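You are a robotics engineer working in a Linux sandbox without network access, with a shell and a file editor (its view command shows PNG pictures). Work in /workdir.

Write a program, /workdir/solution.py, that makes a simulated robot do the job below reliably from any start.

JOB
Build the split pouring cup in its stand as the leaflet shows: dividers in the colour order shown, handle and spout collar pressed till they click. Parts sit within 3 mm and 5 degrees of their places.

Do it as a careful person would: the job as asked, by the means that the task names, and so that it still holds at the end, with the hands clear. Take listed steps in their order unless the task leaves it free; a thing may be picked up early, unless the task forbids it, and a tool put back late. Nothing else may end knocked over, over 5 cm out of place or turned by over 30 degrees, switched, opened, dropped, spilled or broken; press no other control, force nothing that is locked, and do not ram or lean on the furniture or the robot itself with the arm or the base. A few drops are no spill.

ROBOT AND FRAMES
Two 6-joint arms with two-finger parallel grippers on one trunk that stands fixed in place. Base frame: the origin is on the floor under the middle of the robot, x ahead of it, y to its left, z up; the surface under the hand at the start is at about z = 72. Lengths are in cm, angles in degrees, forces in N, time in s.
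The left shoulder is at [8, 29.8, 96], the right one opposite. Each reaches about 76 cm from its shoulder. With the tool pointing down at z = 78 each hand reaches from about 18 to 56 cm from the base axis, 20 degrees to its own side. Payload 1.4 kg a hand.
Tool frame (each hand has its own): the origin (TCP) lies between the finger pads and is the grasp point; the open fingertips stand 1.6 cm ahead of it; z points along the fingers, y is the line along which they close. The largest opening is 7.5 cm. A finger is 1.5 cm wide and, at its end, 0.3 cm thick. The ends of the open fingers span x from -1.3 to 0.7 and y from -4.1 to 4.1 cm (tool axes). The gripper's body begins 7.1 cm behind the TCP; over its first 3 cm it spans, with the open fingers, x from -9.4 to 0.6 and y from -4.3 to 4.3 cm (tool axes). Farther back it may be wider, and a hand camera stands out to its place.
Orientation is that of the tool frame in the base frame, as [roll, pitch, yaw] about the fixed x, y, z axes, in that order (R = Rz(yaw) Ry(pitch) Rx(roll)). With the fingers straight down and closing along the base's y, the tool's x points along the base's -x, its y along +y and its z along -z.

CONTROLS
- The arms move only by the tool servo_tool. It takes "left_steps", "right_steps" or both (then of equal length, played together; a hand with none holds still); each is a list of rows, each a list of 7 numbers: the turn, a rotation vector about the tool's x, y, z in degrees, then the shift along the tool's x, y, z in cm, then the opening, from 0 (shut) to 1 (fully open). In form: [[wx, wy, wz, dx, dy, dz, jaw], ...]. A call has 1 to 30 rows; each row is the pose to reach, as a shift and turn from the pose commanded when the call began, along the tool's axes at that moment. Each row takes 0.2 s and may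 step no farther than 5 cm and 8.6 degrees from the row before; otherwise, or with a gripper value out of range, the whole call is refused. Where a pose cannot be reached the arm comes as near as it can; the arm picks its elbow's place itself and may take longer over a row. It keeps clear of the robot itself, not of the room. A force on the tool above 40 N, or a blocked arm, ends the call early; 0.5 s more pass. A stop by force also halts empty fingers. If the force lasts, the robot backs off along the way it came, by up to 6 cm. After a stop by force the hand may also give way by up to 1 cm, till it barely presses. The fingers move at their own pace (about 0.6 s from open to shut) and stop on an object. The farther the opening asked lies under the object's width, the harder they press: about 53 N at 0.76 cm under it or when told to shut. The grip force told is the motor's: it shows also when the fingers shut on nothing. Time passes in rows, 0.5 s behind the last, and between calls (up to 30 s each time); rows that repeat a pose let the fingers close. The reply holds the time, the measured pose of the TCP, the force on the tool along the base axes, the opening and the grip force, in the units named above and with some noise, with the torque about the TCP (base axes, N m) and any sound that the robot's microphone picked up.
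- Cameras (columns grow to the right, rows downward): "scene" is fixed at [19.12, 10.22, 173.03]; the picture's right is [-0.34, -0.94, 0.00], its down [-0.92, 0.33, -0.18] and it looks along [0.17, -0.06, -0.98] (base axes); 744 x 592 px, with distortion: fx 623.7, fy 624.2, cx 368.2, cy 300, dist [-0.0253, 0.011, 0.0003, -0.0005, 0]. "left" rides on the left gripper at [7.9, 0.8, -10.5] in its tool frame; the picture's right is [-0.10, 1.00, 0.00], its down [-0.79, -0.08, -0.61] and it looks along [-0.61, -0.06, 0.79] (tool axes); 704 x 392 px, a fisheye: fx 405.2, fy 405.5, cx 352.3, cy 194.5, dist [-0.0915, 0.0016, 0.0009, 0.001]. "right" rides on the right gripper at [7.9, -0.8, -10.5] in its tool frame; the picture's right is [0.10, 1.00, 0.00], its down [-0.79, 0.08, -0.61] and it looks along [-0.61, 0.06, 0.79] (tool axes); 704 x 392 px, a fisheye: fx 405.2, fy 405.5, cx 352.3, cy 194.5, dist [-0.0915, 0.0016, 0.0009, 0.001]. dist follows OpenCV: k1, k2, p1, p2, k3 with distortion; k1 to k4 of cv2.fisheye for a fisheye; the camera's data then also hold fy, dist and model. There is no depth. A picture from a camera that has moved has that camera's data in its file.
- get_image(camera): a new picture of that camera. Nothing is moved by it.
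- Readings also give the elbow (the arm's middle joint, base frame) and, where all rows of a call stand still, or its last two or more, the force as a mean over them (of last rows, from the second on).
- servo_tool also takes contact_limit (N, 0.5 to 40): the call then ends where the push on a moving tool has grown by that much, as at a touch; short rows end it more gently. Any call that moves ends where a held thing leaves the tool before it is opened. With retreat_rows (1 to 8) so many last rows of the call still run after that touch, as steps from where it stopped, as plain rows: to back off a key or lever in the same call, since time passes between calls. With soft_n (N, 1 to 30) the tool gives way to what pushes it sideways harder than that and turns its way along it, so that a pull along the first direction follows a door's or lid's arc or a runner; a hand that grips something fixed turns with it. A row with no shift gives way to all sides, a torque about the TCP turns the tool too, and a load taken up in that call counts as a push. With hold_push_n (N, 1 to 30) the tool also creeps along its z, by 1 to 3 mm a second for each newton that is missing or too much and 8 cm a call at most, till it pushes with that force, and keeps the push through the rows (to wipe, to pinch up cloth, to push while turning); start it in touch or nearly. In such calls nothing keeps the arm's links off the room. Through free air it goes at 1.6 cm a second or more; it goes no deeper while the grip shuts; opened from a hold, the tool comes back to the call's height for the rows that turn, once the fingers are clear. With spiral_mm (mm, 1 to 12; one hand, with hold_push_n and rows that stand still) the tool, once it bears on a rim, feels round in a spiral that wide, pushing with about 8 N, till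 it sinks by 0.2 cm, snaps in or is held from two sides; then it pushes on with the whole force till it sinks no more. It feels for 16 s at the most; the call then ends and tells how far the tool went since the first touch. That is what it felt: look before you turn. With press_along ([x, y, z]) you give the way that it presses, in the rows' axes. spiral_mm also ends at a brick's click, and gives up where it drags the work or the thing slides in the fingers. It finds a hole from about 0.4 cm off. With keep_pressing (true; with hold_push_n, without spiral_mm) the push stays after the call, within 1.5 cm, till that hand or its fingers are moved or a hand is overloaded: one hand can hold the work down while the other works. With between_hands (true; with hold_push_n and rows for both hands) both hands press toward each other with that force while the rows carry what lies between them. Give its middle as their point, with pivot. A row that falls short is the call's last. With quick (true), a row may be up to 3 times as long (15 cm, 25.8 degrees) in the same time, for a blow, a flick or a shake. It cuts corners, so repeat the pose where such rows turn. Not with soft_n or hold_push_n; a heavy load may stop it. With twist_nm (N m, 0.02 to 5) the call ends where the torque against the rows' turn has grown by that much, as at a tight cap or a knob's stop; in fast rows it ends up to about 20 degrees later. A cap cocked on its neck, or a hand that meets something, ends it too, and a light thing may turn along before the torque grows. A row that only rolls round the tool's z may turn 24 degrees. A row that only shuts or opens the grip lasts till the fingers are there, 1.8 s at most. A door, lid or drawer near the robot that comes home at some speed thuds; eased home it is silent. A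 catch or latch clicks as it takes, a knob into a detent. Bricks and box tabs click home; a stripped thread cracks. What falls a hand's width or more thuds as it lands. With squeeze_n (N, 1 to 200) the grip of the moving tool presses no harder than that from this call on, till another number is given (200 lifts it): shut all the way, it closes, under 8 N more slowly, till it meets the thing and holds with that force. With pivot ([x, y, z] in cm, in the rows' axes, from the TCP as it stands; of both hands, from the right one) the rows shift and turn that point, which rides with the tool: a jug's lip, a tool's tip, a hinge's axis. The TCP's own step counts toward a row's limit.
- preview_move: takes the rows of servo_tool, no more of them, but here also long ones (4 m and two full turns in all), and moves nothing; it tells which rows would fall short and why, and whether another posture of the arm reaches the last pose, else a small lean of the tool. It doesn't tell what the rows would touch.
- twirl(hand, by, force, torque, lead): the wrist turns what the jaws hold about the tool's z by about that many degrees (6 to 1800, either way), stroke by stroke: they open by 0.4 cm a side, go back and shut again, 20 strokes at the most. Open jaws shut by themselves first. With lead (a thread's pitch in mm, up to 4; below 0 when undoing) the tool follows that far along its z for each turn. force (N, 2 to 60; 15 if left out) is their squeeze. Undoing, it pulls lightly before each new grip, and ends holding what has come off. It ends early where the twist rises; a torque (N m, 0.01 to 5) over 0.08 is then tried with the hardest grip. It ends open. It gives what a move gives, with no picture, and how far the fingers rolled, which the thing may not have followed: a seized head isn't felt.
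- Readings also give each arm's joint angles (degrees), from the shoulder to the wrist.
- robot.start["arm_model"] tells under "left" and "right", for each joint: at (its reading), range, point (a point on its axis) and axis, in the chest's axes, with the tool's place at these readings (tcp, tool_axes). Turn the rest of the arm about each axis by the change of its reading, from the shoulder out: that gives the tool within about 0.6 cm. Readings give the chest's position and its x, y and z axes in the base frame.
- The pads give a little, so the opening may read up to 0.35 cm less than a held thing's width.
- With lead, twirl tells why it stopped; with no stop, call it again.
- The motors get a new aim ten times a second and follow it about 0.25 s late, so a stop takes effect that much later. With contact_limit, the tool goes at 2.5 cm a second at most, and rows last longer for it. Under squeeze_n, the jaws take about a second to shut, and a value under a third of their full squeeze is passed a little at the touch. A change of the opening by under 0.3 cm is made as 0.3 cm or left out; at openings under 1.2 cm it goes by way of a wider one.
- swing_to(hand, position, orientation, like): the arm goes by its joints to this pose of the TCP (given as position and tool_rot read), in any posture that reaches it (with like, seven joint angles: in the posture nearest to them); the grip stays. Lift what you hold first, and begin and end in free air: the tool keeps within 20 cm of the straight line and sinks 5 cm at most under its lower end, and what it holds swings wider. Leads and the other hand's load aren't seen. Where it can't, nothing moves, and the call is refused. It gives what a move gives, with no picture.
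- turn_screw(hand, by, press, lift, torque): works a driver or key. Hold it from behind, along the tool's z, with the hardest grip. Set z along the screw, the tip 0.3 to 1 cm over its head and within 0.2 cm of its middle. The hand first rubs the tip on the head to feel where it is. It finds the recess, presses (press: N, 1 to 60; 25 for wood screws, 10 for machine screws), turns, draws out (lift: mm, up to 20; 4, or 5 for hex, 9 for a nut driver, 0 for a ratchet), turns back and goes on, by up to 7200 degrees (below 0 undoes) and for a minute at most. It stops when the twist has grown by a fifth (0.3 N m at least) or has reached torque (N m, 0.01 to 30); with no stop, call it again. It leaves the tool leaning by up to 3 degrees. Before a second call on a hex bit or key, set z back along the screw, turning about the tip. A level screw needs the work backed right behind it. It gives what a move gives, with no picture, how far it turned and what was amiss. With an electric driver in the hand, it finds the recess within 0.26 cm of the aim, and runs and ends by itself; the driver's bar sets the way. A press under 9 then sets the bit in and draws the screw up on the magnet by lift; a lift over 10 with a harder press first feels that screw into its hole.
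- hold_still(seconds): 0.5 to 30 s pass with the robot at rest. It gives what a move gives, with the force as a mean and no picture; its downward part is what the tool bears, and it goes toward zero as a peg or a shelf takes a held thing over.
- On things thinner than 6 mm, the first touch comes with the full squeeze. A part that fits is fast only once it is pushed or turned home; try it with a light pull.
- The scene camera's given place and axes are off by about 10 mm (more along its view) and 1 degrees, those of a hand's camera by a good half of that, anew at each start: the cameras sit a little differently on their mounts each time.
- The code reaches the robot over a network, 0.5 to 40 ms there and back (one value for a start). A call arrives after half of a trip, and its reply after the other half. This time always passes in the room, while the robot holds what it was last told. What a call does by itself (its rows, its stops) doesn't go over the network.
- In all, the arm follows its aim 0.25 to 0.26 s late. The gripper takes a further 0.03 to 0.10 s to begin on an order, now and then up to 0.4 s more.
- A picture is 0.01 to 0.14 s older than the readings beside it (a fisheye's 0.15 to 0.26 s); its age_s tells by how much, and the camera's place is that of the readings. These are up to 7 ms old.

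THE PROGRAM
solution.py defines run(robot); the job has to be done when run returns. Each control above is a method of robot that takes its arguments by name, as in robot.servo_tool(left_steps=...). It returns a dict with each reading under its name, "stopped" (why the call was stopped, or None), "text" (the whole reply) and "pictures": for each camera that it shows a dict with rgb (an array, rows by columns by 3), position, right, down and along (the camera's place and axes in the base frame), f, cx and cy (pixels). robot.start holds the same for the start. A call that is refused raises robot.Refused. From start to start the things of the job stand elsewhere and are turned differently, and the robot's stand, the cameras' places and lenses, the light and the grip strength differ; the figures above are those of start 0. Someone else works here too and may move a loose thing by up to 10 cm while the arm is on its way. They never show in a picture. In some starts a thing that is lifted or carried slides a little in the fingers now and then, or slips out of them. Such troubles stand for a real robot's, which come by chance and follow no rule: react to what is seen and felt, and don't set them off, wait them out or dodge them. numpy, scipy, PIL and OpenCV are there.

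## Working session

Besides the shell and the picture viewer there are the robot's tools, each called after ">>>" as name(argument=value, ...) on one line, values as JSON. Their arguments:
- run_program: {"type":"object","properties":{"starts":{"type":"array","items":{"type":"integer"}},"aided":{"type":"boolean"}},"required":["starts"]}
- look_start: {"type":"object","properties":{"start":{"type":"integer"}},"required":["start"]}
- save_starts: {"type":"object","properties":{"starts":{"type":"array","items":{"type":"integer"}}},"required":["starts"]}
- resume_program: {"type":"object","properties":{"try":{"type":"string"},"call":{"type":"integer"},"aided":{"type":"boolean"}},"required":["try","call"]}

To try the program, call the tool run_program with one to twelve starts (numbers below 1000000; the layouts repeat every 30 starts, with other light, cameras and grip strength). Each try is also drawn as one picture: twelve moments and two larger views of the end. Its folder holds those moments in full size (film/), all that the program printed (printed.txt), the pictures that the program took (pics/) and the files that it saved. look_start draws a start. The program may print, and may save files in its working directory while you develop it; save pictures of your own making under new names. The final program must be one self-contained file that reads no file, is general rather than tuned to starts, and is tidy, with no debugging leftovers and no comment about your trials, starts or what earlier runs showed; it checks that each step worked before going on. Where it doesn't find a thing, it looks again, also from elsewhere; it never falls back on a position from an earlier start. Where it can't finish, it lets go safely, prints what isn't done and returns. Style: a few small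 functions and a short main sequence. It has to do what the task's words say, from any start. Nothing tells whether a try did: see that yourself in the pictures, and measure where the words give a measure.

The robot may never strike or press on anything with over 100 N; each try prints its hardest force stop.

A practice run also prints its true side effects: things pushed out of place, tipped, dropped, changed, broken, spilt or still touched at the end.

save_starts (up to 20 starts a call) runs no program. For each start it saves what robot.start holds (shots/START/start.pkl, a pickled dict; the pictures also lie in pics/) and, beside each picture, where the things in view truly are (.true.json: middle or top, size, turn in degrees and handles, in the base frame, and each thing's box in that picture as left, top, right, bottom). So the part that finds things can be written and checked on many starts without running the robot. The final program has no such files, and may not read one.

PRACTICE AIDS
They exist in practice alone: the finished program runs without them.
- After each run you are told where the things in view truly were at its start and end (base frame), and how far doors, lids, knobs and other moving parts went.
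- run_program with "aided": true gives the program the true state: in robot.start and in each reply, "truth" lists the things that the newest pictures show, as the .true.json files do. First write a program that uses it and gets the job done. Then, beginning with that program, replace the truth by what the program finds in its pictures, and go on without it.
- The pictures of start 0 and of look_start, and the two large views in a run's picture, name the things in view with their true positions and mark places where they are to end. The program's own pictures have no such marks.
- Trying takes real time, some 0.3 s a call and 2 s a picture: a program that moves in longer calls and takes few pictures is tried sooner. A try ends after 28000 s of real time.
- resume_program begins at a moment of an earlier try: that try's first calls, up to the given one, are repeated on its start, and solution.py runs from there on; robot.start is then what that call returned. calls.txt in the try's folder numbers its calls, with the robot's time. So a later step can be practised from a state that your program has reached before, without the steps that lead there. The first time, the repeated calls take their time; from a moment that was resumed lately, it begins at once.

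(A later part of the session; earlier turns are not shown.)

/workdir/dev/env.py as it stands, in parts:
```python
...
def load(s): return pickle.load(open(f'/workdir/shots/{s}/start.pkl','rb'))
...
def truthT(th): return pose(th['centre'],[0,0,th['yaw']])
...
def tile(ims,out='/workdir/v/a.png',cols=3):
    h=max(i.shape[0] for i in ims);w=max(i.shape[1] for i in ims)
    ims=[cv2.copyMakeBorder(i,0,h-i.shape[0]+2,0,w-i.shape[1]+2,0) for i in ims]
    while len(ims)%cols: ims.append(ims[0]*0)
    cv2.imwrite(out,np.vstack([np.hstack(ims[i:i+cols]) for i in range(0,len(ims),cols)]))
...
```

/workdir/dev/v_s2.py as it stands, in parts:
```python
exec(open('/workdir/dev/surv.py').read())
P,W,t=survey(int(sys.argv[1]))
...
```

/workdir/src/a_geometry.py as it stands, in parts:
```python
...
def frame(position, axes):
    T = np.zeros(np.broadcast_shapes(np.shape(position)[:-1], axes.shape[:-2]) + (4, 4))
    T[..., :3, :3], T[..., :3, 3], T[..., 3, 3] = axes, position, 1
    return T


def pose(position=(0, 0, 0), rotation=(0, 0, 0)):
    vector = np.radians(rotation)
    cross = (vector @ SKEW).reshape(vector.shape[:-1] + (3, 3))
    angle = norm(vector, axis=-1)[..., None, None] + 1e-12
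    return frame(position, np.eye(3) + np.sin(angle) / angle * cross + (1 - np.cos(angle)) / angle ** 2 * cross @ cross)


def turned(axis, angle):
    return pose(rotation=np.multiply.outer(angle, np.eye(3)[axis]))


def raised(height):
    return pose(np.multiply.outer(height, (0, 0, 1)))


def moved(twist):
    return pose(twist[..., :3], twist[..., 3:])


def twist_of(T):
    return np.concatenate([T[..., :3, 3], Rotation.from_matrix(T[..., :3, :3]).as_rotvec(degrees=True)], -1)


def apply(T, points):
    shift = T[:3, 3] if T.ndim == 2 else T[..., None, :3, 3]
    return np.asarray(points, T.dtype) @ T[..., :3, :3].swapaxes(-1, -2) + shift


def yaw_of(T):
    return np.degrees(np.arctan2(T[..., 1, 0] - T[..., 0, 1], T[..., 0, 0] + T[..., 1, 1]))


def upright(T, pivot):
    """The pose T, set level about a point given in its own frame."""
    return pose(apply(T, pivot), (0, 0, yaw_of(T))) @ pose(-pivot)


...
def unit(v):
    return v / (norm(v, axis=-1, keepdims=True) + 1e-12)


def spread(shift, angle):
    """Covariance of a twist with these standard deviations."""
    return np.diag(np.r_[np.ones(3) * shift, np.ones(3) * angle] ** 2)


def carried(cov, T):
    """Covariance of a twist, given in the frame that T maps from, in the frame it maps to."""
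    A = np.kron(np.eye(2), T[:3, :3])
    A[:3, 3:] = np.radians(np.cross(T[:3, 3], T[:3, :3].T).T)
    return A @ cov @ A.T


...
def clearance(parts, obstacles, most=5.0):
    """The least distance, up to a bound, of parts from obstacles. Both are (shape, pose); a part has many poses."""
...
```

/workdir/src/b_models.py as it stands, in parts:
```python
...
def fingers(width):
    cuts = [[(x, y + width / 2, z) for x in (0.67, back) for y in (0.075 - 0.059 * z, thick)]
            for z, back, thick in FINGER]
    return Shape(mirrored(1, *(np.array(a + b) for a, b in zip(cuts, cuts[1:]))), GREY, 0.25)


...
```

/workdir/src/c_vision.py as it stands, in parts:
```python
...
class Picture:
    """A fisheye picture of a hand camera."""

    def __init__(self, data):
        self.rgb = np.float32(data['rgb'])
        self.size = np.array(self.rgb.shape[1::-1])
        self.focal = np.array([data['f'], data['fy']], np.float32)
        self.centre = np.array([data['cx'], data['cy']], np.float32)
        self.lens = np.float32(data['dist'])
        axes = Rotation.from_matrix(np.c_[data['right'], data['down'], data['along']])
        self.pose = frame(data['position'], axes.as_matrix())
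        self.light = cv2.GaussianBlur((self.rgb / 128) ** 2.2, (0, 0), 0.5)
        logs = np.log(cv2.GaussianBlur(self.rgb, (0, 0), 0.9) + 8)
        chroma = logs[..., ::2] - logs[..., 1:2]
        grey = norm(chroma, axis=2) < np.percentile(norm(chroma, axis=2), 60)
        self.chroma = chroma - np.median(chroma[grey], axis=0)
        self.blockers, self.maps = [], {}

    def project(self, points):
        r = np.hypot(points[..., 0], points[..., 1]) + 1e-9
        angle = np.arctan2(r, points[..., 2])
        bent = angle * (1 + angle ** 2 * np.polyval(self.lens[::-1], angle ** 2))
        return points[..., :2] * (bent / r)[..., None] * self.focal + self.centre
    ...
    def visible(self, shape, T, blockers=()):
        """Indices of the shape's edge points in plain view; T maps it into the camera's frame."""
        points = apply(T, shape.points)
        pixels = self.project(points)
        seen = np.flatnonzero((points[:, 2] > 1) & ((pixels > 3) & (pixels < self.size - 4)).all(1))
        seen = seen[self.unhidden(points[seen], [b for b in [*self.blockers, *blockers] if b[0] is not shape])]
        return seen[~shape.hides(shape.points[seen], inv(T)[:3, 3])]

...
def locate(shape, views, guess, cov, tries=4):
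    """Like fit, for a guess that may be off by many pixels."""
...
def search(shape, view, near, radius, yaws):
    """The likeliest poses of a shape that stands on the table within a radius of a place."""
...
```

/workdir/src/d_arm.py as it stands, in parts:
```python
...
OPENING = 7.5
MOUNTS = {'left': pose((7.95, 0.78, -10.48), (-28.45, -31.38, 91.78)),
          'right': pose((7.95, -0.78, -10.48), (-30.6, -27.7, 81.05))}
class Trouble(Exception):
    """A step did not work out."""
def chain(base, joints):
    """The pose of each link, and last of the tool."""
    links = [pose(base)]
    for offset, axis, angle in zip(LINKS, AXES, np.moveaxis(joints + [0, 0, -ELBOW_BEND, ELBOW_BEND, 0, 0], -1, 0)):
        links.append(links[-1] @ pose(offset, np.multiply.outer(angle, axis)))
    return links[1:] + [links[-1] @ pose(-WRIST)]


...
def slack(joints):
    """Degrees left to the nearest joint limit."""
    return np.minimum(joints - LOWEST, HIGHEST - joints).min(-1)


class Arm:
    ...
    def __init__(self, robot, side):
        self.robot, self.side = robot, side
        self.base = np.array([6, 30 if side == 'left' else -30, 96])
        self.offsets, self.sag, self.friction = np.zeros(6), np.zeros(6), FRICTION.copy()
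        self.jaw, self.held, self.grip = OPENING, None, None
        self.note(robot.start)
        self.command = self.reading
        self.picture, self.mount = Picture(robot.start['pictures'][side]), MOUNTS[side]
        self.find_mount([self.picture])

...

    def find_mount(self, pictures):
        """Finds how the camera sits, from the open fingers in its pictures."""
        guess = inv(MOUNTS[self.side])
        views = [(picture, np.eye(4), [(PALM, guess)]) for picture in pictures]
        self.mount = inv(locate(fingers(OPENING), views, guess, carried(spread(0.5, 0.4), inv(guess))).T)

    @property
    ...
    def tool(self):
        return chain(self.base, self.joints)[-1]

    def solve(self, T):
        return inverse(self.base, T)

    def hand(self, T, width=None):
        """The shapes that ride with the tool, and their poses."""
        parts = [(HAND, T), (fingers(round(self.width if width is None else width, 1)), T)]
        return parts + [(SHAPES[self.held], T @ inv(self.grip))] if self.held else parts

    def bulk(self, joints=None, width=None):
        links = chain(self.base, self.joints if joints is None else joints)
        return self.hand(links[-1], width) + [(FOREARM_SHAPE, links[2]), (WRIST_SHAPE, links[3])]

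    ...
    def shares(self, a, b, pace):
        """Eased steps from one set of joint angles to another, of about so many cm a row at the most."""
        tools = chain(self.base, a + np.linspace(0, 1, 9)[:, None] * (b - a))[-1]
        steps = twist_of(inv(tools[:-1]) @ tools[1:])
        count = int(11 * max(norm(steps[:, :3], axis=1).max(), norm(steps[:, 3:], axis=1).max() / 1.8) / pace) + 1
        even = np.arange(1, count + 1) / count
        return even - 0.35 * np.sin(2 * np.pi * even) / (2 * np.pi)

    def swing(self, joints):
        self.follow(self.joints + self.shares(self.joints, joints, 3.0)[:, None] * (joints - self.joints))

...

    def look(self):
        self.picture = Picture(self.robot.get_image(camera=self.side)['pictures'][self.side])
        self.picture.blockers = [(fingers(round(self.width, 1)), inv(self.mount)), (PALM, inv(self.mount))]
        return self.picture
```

View /workdir/v/a.png

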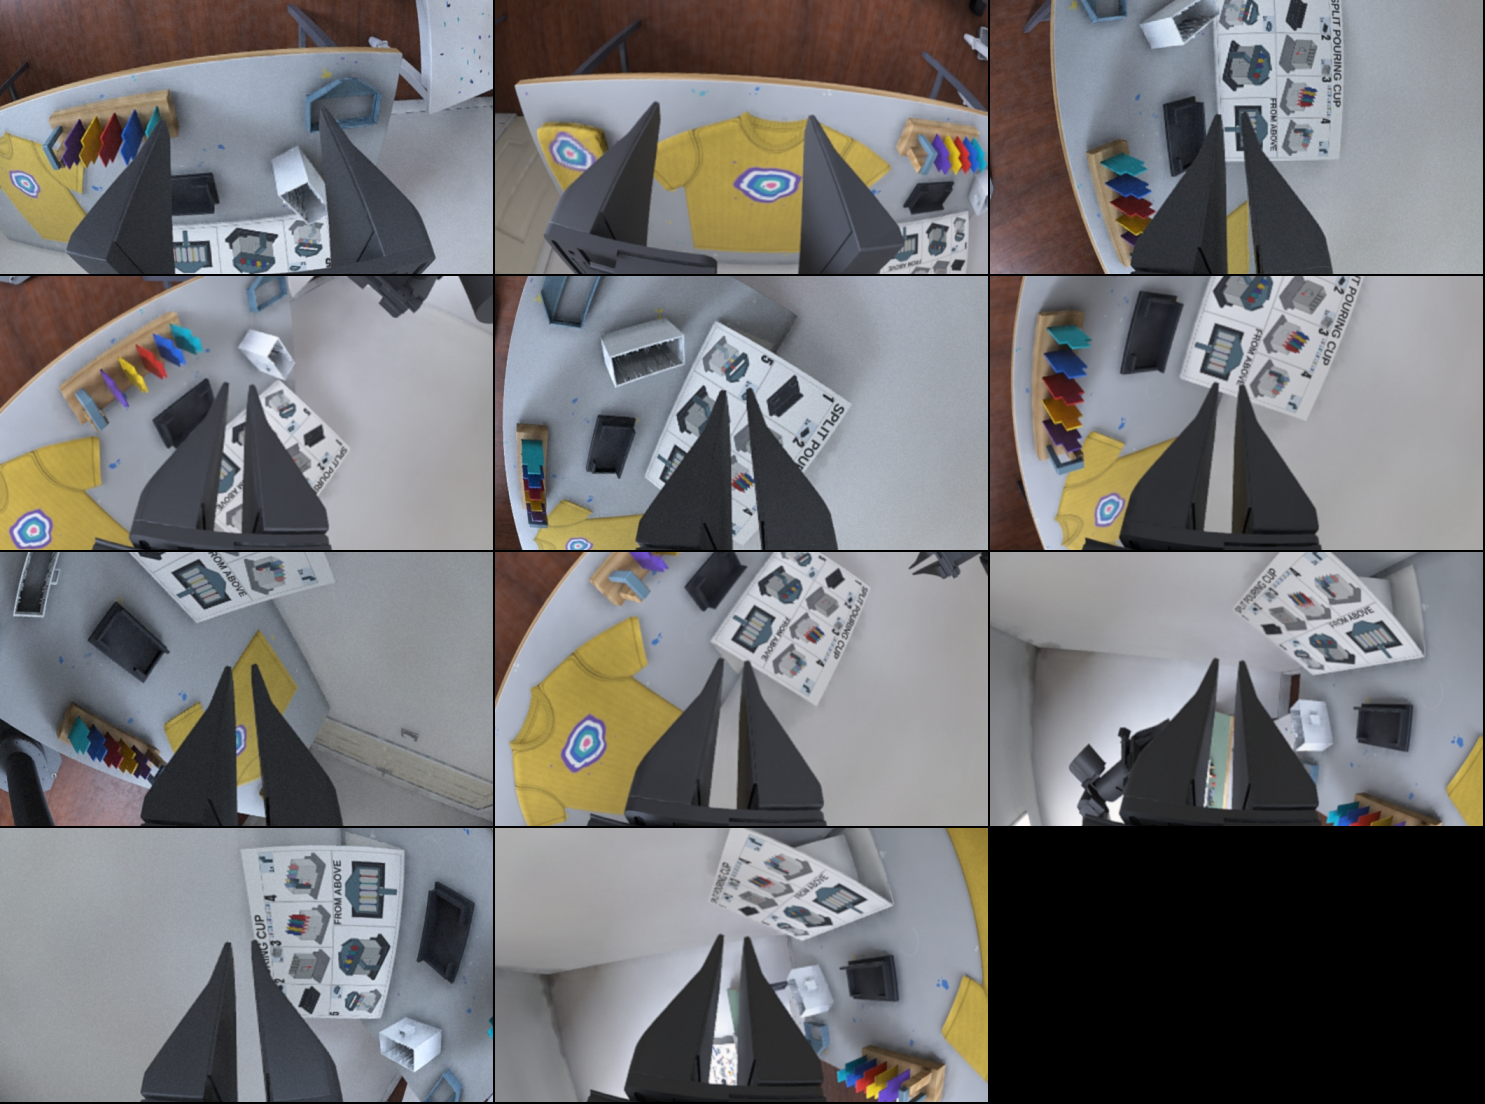

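```bash
cd /workdir && cp -r src src_v2 && python3 - <<'E'
import re
def sub(f,a,b,c=1):
    s=open(f).read(); assert a in s,(f,a); open(f,'w').write(s.replace(a,b)) if c==0 else open(f,'w').write(s.replace(a,b,c))
f='src/c_vision.py'
sub(f,'''    """A fisheye picture of a hand camera."""

    def __init__(self, data):
        self.rgb''','''    """A fisheye picture of a hand camera."""

    def __init__(self, data, arm):
        self.arm, self.reading = arm, arm.reading
        self.rgb''')
sub(f,'''        axes = Rotation.from_matrix(np.c_[data['right'], data['down'], data['along']])
        self.pose = frame(data['position'], axes.as_matrix())
''','')
sub(f,'''        self.blockers, self.maps = [], {}
''','''        self.blockers, self.maps = [], {}

    @property
    def tool(self):
        return self.arm.forward(self.reading + self.arm.offsets)
''')
f='src/d_arm.py'
sub(f,"self.picture, self.mount = Picture(robot.start['pictures'][side]), MOUNTS[side]\n        self.find_mount([self.picture])",
 "self.mount = self.find_mount(Picture(robot.start['pictures'][side], self))\n        self.look(robot.start)")
sub(f,'''    def find_mount(self, pictures):
        """Finds how the camera sits, from the open fingers in its pictures."""
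        guess = inv(MOUNTS[self.side])
        views = [(picture, np.eye(4), [(PALM, guess)]) for picture in pictures]
        self.mount = inv(locate(fingers(OPENING), views, guess, carried(spread(0.5, 0.4), inv(guess))).T)
''','''    def find_mount(self, picture):
        """How the camera sits, from the open fingers in its picture."""
        guess = inv(MOUNTS[self.side])
        views = [(picture, np.eye(4), [(PALM, guess)])]
        return inv(locate(fingers(OPENING), views, guess, carried(spread(0.5, 0.4), inv(guess))).T)
''')
sub(f,'''        return chain(self.base, self.joints)[-1]

    def solve''','''        return self.forward(self.joints)

    def forward(self, joints):
        return chain(self.base, joints)[-1]

    def solve''')
s=open(f).read(); head,tail=s.split('    def solve',1)
tail=re.sub(r'chain\(self\.base, (ends|self\.command|rows)\)\[-1\]',r'self.forward(\1)',tail).replace('chain(self.base, a + np.linspace(0, 1, 9)[:, None] * (b - a))[-1]','self.forward(np.linspace(a, b, 9))')
open(f,'w').write(head+'    def solve'+tail)
sub(f,'''    def look(self):
        self.picture = Picture(self.robot.get_image(camera=self.side)['pictures'][self.side])
''','''    def look(self, reply=None):
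        self.picture = Picture((reply or self.robot.get_image(camera=self.side))['pictures'][self.side], self)
''')
E
grep -n "forward" src/d_arm.py; cat runs/020_start25/printed.txt | tail -20; cat runs/020_start25/calls.txt | tail -12
```

```text
82:        return self.forward(self.joints)
84:    def forward(self, joints):
102:        tools = self.forward(ends)
106:            steps = twist_of(inv(self.forward(self.command)) @ self.forward(rows))
137:        tools = self.forward(np.linspace(a, b, 9))
left [   6.13    0.22    2.93 -116.4   116.4    20.53]
   f000 collar 34 0.07 [ 2.3   0.81 -0.39  0.26 -1.34 -2.58]
Traceback (most recent call last):
  File "solution.py", line 36, in run
    pick(b,arm,'collar',g); save(b,'collar_picked')
    ~~~~^^^^^^^^^^^^^^^^^^
  File "/workdir/src/g_handle.py", line 8, in pick
    raise Trouble(f'the {name} is not where it was')
<run_path>.Trouble: the collar is not where it was
332 484.4 s get_image
333 485.8 s servo_tool
334 487.2 s servo_tool
335 488.7 s servo_tool
336 493.5 s servo_tool
337 497.8 s servo_tool
338 501.0 s servo_tool
339 501.0 s get_image
340 502.5 s servo_tool
341 507.8 s servo_tool
342 512.6 s servo_tool
343 512.6 s get_image
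```

```bash
cd /workdir && cat > src/e_bench.py <<'E'
# ---------------------------------------------------------------- the bench

class Bench:
    """Where the things are, and how the two arms move among them and look at them."""

    def __init__(self, robot):
        self.arms = [Arm(robot, 'left'), Arm(robot, 'right')]
        self.random = np.random.default_rng(0)
        self.seats = {}  # name: (the thing it sits in or None, its pose there)
        self.tracks = {}  # name: its sightings since it last moved, as (arm, joint readings, pose seen from the tool)
        self.history = []  # all tracks of things on the table
        self.furniture, self.unseen = list(FURNITURE), []  # both are kept clear of

    def other(self, arm):
        return self.arms[arm is self.arms[0]]

    def place(self, name):
        parent, T = self.seats[name]
        return self.place(parent) @ T if parent else T

    def put(self, name, T, parent=None):
        self.seats[name] = parent, T
        self.tracks[name] = []
        if name in LEVELS and not parent:
            self.history.append((name, self.tracks[name]))

    def children(self, name):
        return [other for other, (parent, _) in self.seats.items() if parent == name]

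    def things(self, *without):
        return [(SHAPES[name], self.place(name)) for name, (parent, _) in self.seats.items()
                if name not in without and (parent is None or parent in self.seats)]

    def obstacles(self, arm):
        return self.things() + self.furniture + self.unseen + self.other(arm).bulk()

    def look(self, arm):
        picture = arm.look()
        picture.around = self.other(arm).bulk()
        return picture

    def view(self, picture, *without):
        to_camera = inv(picture.tool @ picture.arm.mount)
        return picture, to_camera, [(shape, to_camera @ T) for shape, T in self.things(*without) + picture.around]

    def doubt(self, picture, T):
        """Covariance of where a thing at the pose T shows, from the errors of the arm's readings."""
        count = sum(seer is picture.arm for _, track in self.history for seer, _, _ in track)
        return carried(spread(0.35, 0.8 + 3 / (1 + count)), inv(T) @ picture.tool)

    def sight(self, picture, name, shift=0.3, angle=1.0):
        """Fits a thing near where it should be, and remembers what was seen."""
        guess = self.place(name)
        cov = self.doubt(picture, guess) + spread(shift, (0.3, 0.3, angle))
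        found = locate(SHAPES[name], [self.view(picture, name)], guess, cov)
        if found.score < 0.28 or found.support < 15:
            return None
        self.record(name, [(picture, found)])
        return found

    def record(self, name, sightings):
        self.tracks[name] += [(picture.arm, picture.reading, inv(picture.tool) @ found.T) for picture, found in sightings]
        self.calibrate()
        self.shift(name, upright(sightings[-1][0].tool @ self.tracks[name][-1][2], SHAPES[name].centre))

    def shift(self, name, T):
        parent = self.seats[name][0]
        self.seats[name] = parent, inv(self.place(parent)) @ T if parent else T

    def calibrate(self):
        """Finds the errors of the joint readings: each thing stands level, and in one place from every side."""
        tracks = [(name, track) for name, track in self.history if track]
        arms, readings, seen = zip(*(sighting for _, track in tracks for sighting in track))
        sides, readings, seen = np.array([self.arms.index(arm) for arm in arms]), np.array(readings), np.array(seen)
        bases = np.array([arm.base for arm in arms])
        groups = np.repeat(np.arange(len(tracks)), [len(track) for _, track in tracks])
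        levels, firsts = np.array([LEVELS[name] for name, _ in tracks])[groups], np.searchsorted(groups, groups)
        mean = (groups[:, None] == groups) / np.bincount(groups)[groups, None]
        noise = (norm(seen[:, :3, 3] - MOUNTS['left'][:3, 3], axis=1, keepdims=True) / 24).clip(1) ** 1.5

        def errors(offsets):
            places = chain(bases, readings + offsets.reshape(2, 6)[sides])[-1] @ seen
            flat = np.c_[places[:, :2, 3] / 0.25, yaw_of(inv(places[firsts]) @ places) / 0.6]
            misses = np.c_[flat - mean @ flat, (places[:, 2, 3] - levels) / 0.3, np.degrees(places[:, 2, :2]) / 0.6]
            return np.r_[offsets / np.tile([0.5, 0.7, 0.7, 2.5, 2.5, 2.5], 2), np.arcsinh(misses / noise).ravel()]

        best = least_squares(errors, np.r_[self.arms[0].offsets, self.arms[1].offsets], ftol=1e-3).x
        self.arms[0].offsets, self.arms[1].offsets = best[:6], best[6:]

    def make_room(self, arm, joints):
        """Sends the other arm to rest if it is near any of these sets of joint angles."""
        other = self.other(arm)
        if not other.held and clearance(arm.bulk(joints), other.bulk()).min() < 3 and abs(other.joints - REST).max() > 5:
            self.travel(other, REST)

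    def route(self, arm, goal):
        """A short way to these joint angles that keeps clear of everything, or None."""
        ends, obstacles = np.array([arm.joints, goal]), self.obstacles(arm)
        tools, room = arm.forward(ends), clearance(arm.bulk(ends), obstacles)

        def clear(path):
            gone = norm(arm.forward(path)[:, None, :3, 3] - tools[:, :3, 3], axis=2)
            return clearance(arm.bulk(path), obstacles, 3.0) >= (room - 0.15 * abs(room) + 0.15 * gone).min(1).clip(None, 3)

        size = self.random.uniform(2, 24, (70, 2))
        shifts = self.random.normal((0, 0, 0.6), (0.3, 0.3, 0.35), (70, 2, 3)) * size[..., None]
        near = arm.solve(pose(shifts) @ tools @ raised(-self.random.uniform(0, size / 2))).reshape(-1, 6)
        far = self.random.dirichlet((0.6, 0.6, 0.6), 100) @ [*ends, REST] + self.random.normal(0, 12, (100, 6))
        stops = np.clip(np.vstack([near, far]), LOWEST + 3, HIGHEST - 3)
        stops = np.vstack([ends, stops[clear(stops)]])
        lengths, checked = norm((stops[:, None] - stops) * [1, 1, 1, 0.5, 0.5, 0.3], axis=2) + 12, set()
        for _ in range(500):
            before, way = dijkstra(lengths, indices=1, return_predecessors=True)[1], [0]
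            if before[0] < 0:
                return None
            while way[-1] != 1:
                way.append(before[way[-1]])
            for a, b in set(zip(way, way[1:])) - checked:
                checked.add((a, b))
                if not clear(np.linspace(stops[a], stops[b], 2 + int(abs(stops[a] - stops[b]).max() / 2.5))).all():
                    lengths[a, b] = lengths[b, a] = np.inf
            if np.isfinite(lengths[way[:-1], way[1:]]).all():
                return stops[way[1:]]

    def travel(self, arm, goal):
        if goal is not REST:
            self.make_room(arm, goal[None])
        other, route = self.other(arm), self.route(arm, goal)
        if route is None and goal is not REST and not other.held:
            self.travel(other, REST)
            route = self.route(arm, goal)
        if route is None:
            raise Trouble(f'there is no clear way for the {arm.side} arm')
        for joints in route:
            arm.swing(joints)

    def viewpoint(self, arm, subjects, reach=(17, 30), apart=None, busy=()):
        """Joint angles from which the camera has a good view of the subjects, each a (shape, pose)."""
        centre = np.mean([apply(T, shape.centre) for shape, T in subjects], 0)
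        az, tilt, far, roll, up, side = self.random.uniform(
            (0, 15, reach[0], 0, -20, -25), (360, 72, reach[1], 360, 3, 25), (30000, 6)).T
        cameras = (pose(centre) @ turned(2, az) @ turned(1, 180 - tilt) @ raised(-far)
                   @ turned(2, roll) @ turned(0, up) @ turned(1, side))
        tools = cameras @ inv(arm.mount)
        joints, ways = arm.solve(tools), unit(cameras[:, :3, 3] - centre)
        merit = -0.8 * np.log(far) - abs(joints - arm.joints).max(1) / 500
        if apart is not None:
            merit += 1.2 * norm(np.cross(ways, unit(apart - centre)), axis=1).clip(0, 0.8)
        usable = np.flatnonzero(slack(joints) > 4)[:700]
        usable = usable[clearance(arm.bulk(joints[usable]), self.obstacles(arm) + list(busy)) > 3.2]
        if not len(usable):
            raise Trouble(f'the {arm.side} camera finds no place to look from')
        usable = usable[np.argsort(-merit[usable] - self.random.normal(0, 0.2, len(usable)))[:90]]
        scene = {id(shape): (shape, T) for shape, T in self.things() + self.other(arm).bulk() + subjects}
        for k in usable:
            to_camera = inv(cameras[k])
            blockers = [(shape, to_camera @ T) for shape, T in [*scene.values(), *arm.hand(tools[k])[2:]]]
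            merit[k] += 2.5 * np.mean([np.log(3 + len(arm.picture.visible(shape, to_camera @ T, blockers)))
                                       for shape, T in subjects])
        return joints[usable[np.argmax(merit[usable])]]

    def peer(self, arm, subjects, **wishes):
        """Takes a picture of the subjects from a good viewpoint."""
        for attempt in range(3):
            try:
                self.travel(arm, self.viewpoint(arm, subjects, **wishes))
                return self.look(arm)
            except Trouble:
                if attempt == 2:
                    raise

    def inspect(self, arm, name, shift=0.3, angle=1.0):
        return self.sight(self.peer(arm, [(SHAPES[name], self.place(name))]), name, shift, angle)

    def check_hold(self, arm):
        """Finds how the part sits in the fingers."""
        cov = carried(spread((0.3, 0.1, 0.3), (2, 3, 2)), arm.grip)
        found = locate(SHAPES[arm.held], [(arm.look(), inv(arm.mount), ())], inv(arm.grip), cov)
        if found.score < 0.25:
            raise Trouble(f'the {arm.held} is not in the hand')
        arm.grip = inv(found.T)

    def compare(self, picture, arm, target, guess, cov):
        """From a picture of the other hand, the twist of the held part from its guessed pose on the target."""
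        found = self.sight(picture, target)
        if found:
            to_camera = inv(picture.arm.mount) @ self.tracks[target][-1][2]
            part = locate(SHAPES[arm.held], [(picture, to_camera, self.view(picture)[2])], guess, cov)
            if part.score > 0.24:
                return twist_of(inv(guess) @ part.T), part.cov + carried(found.cov, inv(part.T)) + spread(0.03, 0.2)

    def observe(self, arm, target, busy, count):
        """Watches from so many sides how the held part stands to the target, and corrects both poses."""
        eye, part, place = self.other(arm), arm.tool @ inv(arm.grip), self.place(target)
        guess, cov = inv(place) @ part, carried(spread(0.4, 0.8), arm.grip) if count else spread(0.1, 0.4)
        subjects, found, apart = [(SHAPES[arm.held], part), (SHAPES[target], place)], [(np.zeros(6), cov)], None
        for attempt in range(5):
            picture = self.peer(eye, subjects, apart=apart, busy=busy) if count or attempt else self.look(eye)
            apart = (eye.tool @ eye.mount)[:3, 3]
            found += filter(None, [self.compare(picture, arm, target, guess, 2 * cov)])
            if len(found) > max(count, 1):
                break
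        else:
            raise Trouble(f'the {arm.held} is not to be seen over the {target}')
        relative = guess @ moved(np.linalg.solve(sum(inv(c) for _, c in found), sum(inv(c) @ x for x, c in found)))
        place = pose(arm.tool[:3, 3] - (place @ relative @ arm.grip)[:3, 3]) @ place
        self.shift(target, place)
        arm.grip = inv(place @ relative) @ arm.tool
E
sed -i "s/self.blockers, self.maps = \[\], {}/self.blockers, self.around, self.maps = [], [], {}/" src/c_vision.py
cat > dev/surv.py <<'E'
exec(open('/workdir/dev/env.py').read())
OFF={'body':('split cup body',[0,.65,-4.25]),'collar':('spout collar',[0,-1.6,-1.4]),'stand':('cup stand',[0,0,-1.9]),'holder':('divider holder',[0,0,-4.1]),'leaflet':('split cup leaflet',[0,-9.6,-13.3])}
def fake(s,run=21):
    out,t=pickle.load(open('/workdir/runs/%03d_start%d/survey.pkl'%(run,s),'rb')); P=[]
    b=Bench.__new__(Bench); b.arms=[]; b.seats={};b.tracks={};b.history=[];b.furniture=list(FURNITURE);b.unseen=[];b.random=np.random.default_rng(0)
    for side in ('left','right'):
        a=Arm.__new__(Arm); a.side=side; a.base=np.array([6,30 if side=='left' else -30,96]); a.offsets=np.zeros(6); a.held=None; a.width=1.; a.reading=REST*1.; b.arms.append(a)
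    for side,d,q,m,w in out:
        a=b.arms[side=='right']; a.reading,a.mount=q,m
        p=Picture(d,a); p.blockers=[(fingers(round(w,1)),inv(m)),(PALM,inv(m))]; p.around=b.other(a).bulk() if len(P)>1 else []; P.append(p)
    return b,P,{n:truthT(t[k])@pose(o) for n,(k,o) in OFF.items() if k in t}
STARTS=(12,17,23,37,40,58)
E
cat > dev/t_find.py <<'E'
exec(open('/workdir/dev/surv.py').read())
LOOK={'holder':RACK,'leaflet':PRINT}
def weigh(b,shape,T,album):
    out=[]
    for p in album:
        view=b.view(p)
        if len(p.visible(shape,view[1]@T,view[2]))<40: out.append(None); continue
        out.append(locate(shape,[view],T,b.doubt(p,T)+spread((.6,.6,.2),(.3,.3,2)),2))
    return out
for s in map(int,sys.argv[1:]):
    b,P,W=fake(s); album=P[:8]
    for n in ('holder','leaflet','stand','collar','body'):
        sh=LOOK.get(n,SHAPES[n]); tried=[]; t0=time.time(); res=[]
        for k,p in list(enumerate(album))[::-1][2:5]:
            H=b.place('holder') if n!='holder' else None
            if n=='leaflet': F=search(sh,b.view(p),apply(H,(0,28,0)),24,yaw_of(H)+np.arange(-32,33,4))
            else: F=search(sh,b.view(p),(58,12),32,np.arange(0,360,8))
            for f in F[:2]:
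                for flip in (0,180)[:1+(n!='leaflet')]:
                    T=upright(f.T,sh.centre)@turned(2,flip); T[2,3]=LEVELS.get(n,TABLE)
                    if any(norm(twist_of(inv(T)@o)/[3,3,3,10,10,10])<1 for o in tried): continue
                    tried.append(T); S=weigh(b,sh,T,album); e=sum(x.support-.3*x.support/max(x.score,.01) for x in S if x)
                    d=twist_of(inv(W[n])@T); res.append((e,T,S))
                    print('%2d %-7s p%d e%5.0f d%5.1f %4.0f '%(s,n,k,e,norm(d[:2]),d[5]),' '.join('%3d/%.2f'%(x.support,x.score) if x else '    -   ' for x in S),'%.0f'%(time.time()-t0),flush=True)
        e,T,S=max(res,key=lambda r:r[0]); b.put(n,T)
        good=sorted([(p,x) for p,x in zip(album,S) if x and x.score>.36],key=lambda a:a[1].support)
        b.record(n,good); print('  ->',twist_of(inv(W[n])@b.place(n)),b.arms[0].offsets,b.arms[1].offsets)
E
export OMP_NUM_THREADS=1; (python3 dev/t_find.py 40 > /tmp/a.txt 2>&1 &  python3 dev/t_find.py 17 > /tmp/b.txt 2>&1; wait); cat /tmp/a.txt /tmp/b.txt
```

```text
40 holder  p5 e  562 d  0.9    2  169/0.51 186/0.53 104/0.57 154/0.41 215/0.64 200/0.53 178/0.60  84/0.49 5
40 holder  p5 e  209 d  0.9 -178  117/0.41 116/0.39  72/0.35 114/0.30 174/0.48 135/0.37 157/0.45  31/0.24 6
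40 holder  p5 e  192 d  5.1 -178  115/0.40 113/0.36 117/0.39 102/0.26 156/0.43 138/0.40 164/0.44  33/0.27 7
40 holder  p5 e  305 d  5.1    2  166/0.50 122/0.34 101/0.43 135/0.35 180/0.53 146/0.39 156/0.42  68/0.39 8
  -> [-1.    0.35 -0.09  0.    0.    1.31] [0.1  0.07 0.06 0.39 2.71 1.45] [-0.01  0.01 -0.01 -0.31 -0.04 -1.29]
40 leaflet p5 e  669 d  1.1   -1   63/0.75 135/0.58 267/0.65 136/0.64 147/0.60 201/0.64  47/0.55 270/0.65 3
  -> [-0.56  0.2   0.85  0.    0.   -0.01] [0.1  0.06 0.06 0.39 2.71 1.45] [-0.01  0.01 -0.01 -0.31 -0.03 -1.29]
40 stand   p5 e  338 d  1.0    0  154/0.57 224/0.49 131/0.36 130/0.39 193/0.41 193/0.40 173/0.34 121/0.32 4
40 stand   p5 e  -40 d  1.0 -180   98/0.37 170/0.37  97/0.24 111/0.31 142/0.29 130/0.27 145/0.29  68/0.18 5
40 stand   p5 e  317 d 13.5 -179  100/0.53 108/0.36  78/0.45     -    145/0.65 127/0.46 116/0.60 133/0.47 6
40 stand   p5 e  163 d 13.5    1   66/0.47 111/0.43  52/0.35     -    124/0.31  96/0.43  82/0.54  97/0.41 6
40 stand   p4 e  -23 d 17.7    1  115/0.38  61/0.26  68/0.29  65/0.15 108/0.46  98/0.26 101/0.35   2/0.09 11
40 stand   p4 e  129 d 17.7 -179  133/0.43 112/0.39 121/0.39 106/0.38 108/0.37  98/0.32 106/0.30   1/0.05 12
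40 stand   p4 e  204 d 29.9  177   91/0.48 125/0.38 103/0.56  71/0.45 150/0.54     -        -     24/0.37 12
40 stand   p4 e  195 d 29.9   -3   83/0.60 106/0.41  84/0.61  51/0.49 124/0.55     -        -     22/0.37 13
40 stand   p3 e   89 d 27.1  -45  139/0.37 120/0.40  93/0.31 156/0.31 149/0.32     -     92/0.35     -    17
40 stand   p3 e  109 d 27.1  135  117/0.36  89/0.41  89/0.32 152/0.30 196/0.39     -     95/0.35     -    17
  -> [-0.61 -0.91 -0.    0.    0.    0.38] [ 0.09 -0.04  0.01  0.54  2.8   1.42] [ 0.01  0.07  0.   -0.35  0.14 -1.42]
40 collar  p5 e -172 d 35.8  175   14/0.20   9/0.13  29/0.17   6/0.13  89/0.23  83/0.21  99/0.27  67/0.18 6
40 collar  p5 e -192 d 35.8   -5   26/0.14   0/0.00  27/0.22  11/0.07  67/0.35  45/0.11 110/0.23  51/0.22 6
40 collar  p5 e -415 d 37.5   -4   30/0.07  20/0.05  52/0.18     -     96/0.19  85/0.16 104/0.18  49/0.44 7
40 collar  p5 e -293 d 37.5  176   24/0.16   2/0.06  31/0.14     -     72/0.15  68/0.16  85/0.18  67/0.18 8
40 collar  p4 e  208 d  1.1    1  250/0.47     -     79/0.44 150/0.35 160/0.53     -        -        -    13
40 collar  p4 e   44 d  1.1 -179  138/0.33     -     61/0.38 121/0.26 129/0.41     -        -        -    13
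  -> [ 0.75  0.86 -0.18  0.    0.    1.59] [ 0.06 -0.13 -0.06  0.81  2.99  1.49] [ 0.06  0.07  0.01 -0.37  0.21 -1.41]
40 body    p5 e -193 d 37.9 -119  102/0.26  58/0.19  60/0.27  80/0.21  70/0.24  59/0.16  42/0.18     -    4
40 body    p5 e -164 d 37.9   61   85/0.26  59/0.24  53/0.27  72/0.22  70/0.23  61/0.18  50/0.17     -    5
40 body    p5 e  223 d 22.8   63   97/0.58 142/0.55  55/0.41  42/0.46  91/0.31 111/0.40 143/0.36 100/0.39 6
40 body    p5 e  115 d 22.8 -117   72/0.44 142/0.47  56/0.29  43/0.44 109/0.31 111/0.32 141/0.33  99/0.31 6
40 body    p4 e  774 d  1.5    1  209/0.68 191/0.80 185/0.64 269/0.67 287/0.78     -    200/0.69     -    11
40 body    p4 e  706 d  1.5 -179  199/0.63 153/0.86 179/0.62 246/0.71 294/0.68     -    191/0.64     -    11
  -> [ 0.45  1.4  -0.04  0.    0.    0.96] [ 0.03 -0.19 -0.09  0.9   3.07  1.57] [ 0.04  0.09  0.01 -0.39  0.15 -1.5 ]
17 holder  p5 e  510 d  1.0   -3  166/0.48 161/0.55 170/0.45 192/0.53  78/0.53 162/0.53 165/0.47 145/0.58 5
17 holder  p5 e  226 d  1.0  177  126/0.37 107/0.46 142/0.39 134/0.43  54/0.33 135/0.43 131/0.38  57/0.45 6
17 holder  p4 e  -30 d 13.8  179   72/0.21  54/0.31  89/0.23 104/0.35 106/0.32 101/0.30  82/0.29  35/0.40 11
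17 holder  p4 e  -80 d 13.8   -1   69/0.21  59/0.29  77/0.20 104/0.31  89/0.30 101/0.29  81/0.24 104/0.33 12
  -> [ 0.12 -0.66  0.    0.    0.    0.69] [0.19 0.11 0.   1.84 0.23 2.2 ] [ 0.07 -0.42 -0.16 -0.69  1.77  2.07]
17 leaflet p5 e  446 d  0.6    0      -        -    183/0.54     -     96/0.63 244/0.60 230/0.56 170/0.59 2
17 leaflet p4 e  364 d  3.4    8      -        -    176/0.51     -     82/0.56 235/0.58 190/0.45 162/0.56 3
17 leaflet p3 e  -75 d 25.7   -4   26/0.26  21/0.37  76/0.26  45/0.35  20/0.28  48/0.19  82/0.21  46/0.26 5
17 leaflet p3 e   16 d 19.8   -4   33/0.36  35/0.41  76/0.32  37/0.44  18/0.26  87/0.30  93/0.24  65/0.37 5
  -> [-0.52  0.68  0.25  0.    0.   -0.05] [0.19 0.11 0.   1.85 0.23 2.2 ] [ 0.07 -0.42 -0.16 -0.69  1.77  2.07]
17 stand   p5 e  947 d  0.2    0  147/0.65 229/0.52 197/0.60 226/0.55 170/0.61 314/0.68 264/0.59 328/0.65 4
17 stand   p5 e  489 d  0.2 -180  123/0.52 149/0.32 168/0.43 177/0.40 138/0.46 238/0.51 186/0.43 276/0.55 5
17 stand   p4 e  129 d 22.9  -88   94/0.44     -    131/0.33     -    186/0.43 154/0.36 122/0.29  35/0.37 9
17 stand   p4 e  151 d 22.9   92   86/0.40     -    126/0.37     -    199/0.43 157/0.40 129/0.31  35/0.31 10
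  -> [-0.03  0.11  0.39  0.    0.    0.23] [ 0.27  0.09 -0.01  1.91  0.26  2.44] [ 0.07 -0.47 -0.12 -0.71  1.84  2.03]
17 collar  p5 e  401 d  0.4   -1  235/0.46     -    242/0.47  65/0.38 263/0.46 211/0.53  89/0.47     -    5
17 collar  p5 e   31 d  0.4  179  187/0.31   5/0.07 168/0.29  42/0.30 180/0.32 152/0.34  90/0.35  23/0.34 6
17 collar  p3 e   37 d  4.8 -177  186/0.31   8/0.42 175/0.30  51/0.23 231/0.33 146/0.32  89/0.35     -    15
17 collar  p3 e  328 d  4.8    3  223/0.44   5/0.27 232/0.45  74/0.35 290/0.45 194/0.48     -        -    16
17 collar  p3 e -441 d 12.3  -99   28/0.06  61/0.16  43/0.09  51/0.16  48/0.09     -        -        -    17
17 collar  p3 e -461 d 12.3   81   36/0.06  69/0.18  29/0.06  21/0.13  39/0.06     -        -        -    17
  -> [-0.69  0.31 -0.03  0.    0.    0.42] [ 0.29  0.09 -0.01  1.99  0.27  2.56] [ 0.08 -0.5  -0.12 -0.67  1.87  2.06]
17 body    p5 e  618 d  0.6    0   56/0.90     -    248/0.69  57/0.62 265/0.69 218/0.79 226/0.67     -    4
17 body    p5 e  552 d  0.6 -180   56/0.90     -    205/0.69  51/0.70 223/0.69 225/0.76 189/0.69     -    5
17 body    p3 e -171 d 28.7   14   33/0.09  66/0.29  69/0.16 149/0.50  45/0.10  22/0.20  22/0.41     -    12
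17 body    p3 e -136 d 28.7 -166   45/0.13 128/0.35  54/0.16 103/0.36  64/0.17  12/0.37  36/0.22     -    13
17 body    p3 e  -37 d 27.7  -73    9/0.23  79/0.33     -    119/0.45  38/0.10     -        -        -    13
17 body    p3 e  -63 d 27.7  107   14/0.18  97/0.30     -    128/0.40  44/0.10     -        -        -    14
  -> [-0.54 -0.6  -0.04  0.    0.    0.33] [0.31 0.07 0.03 1.92 0.28 2.65] [ 0.07 -0.51 -0.11 -0.71  1.85  2.07]
```

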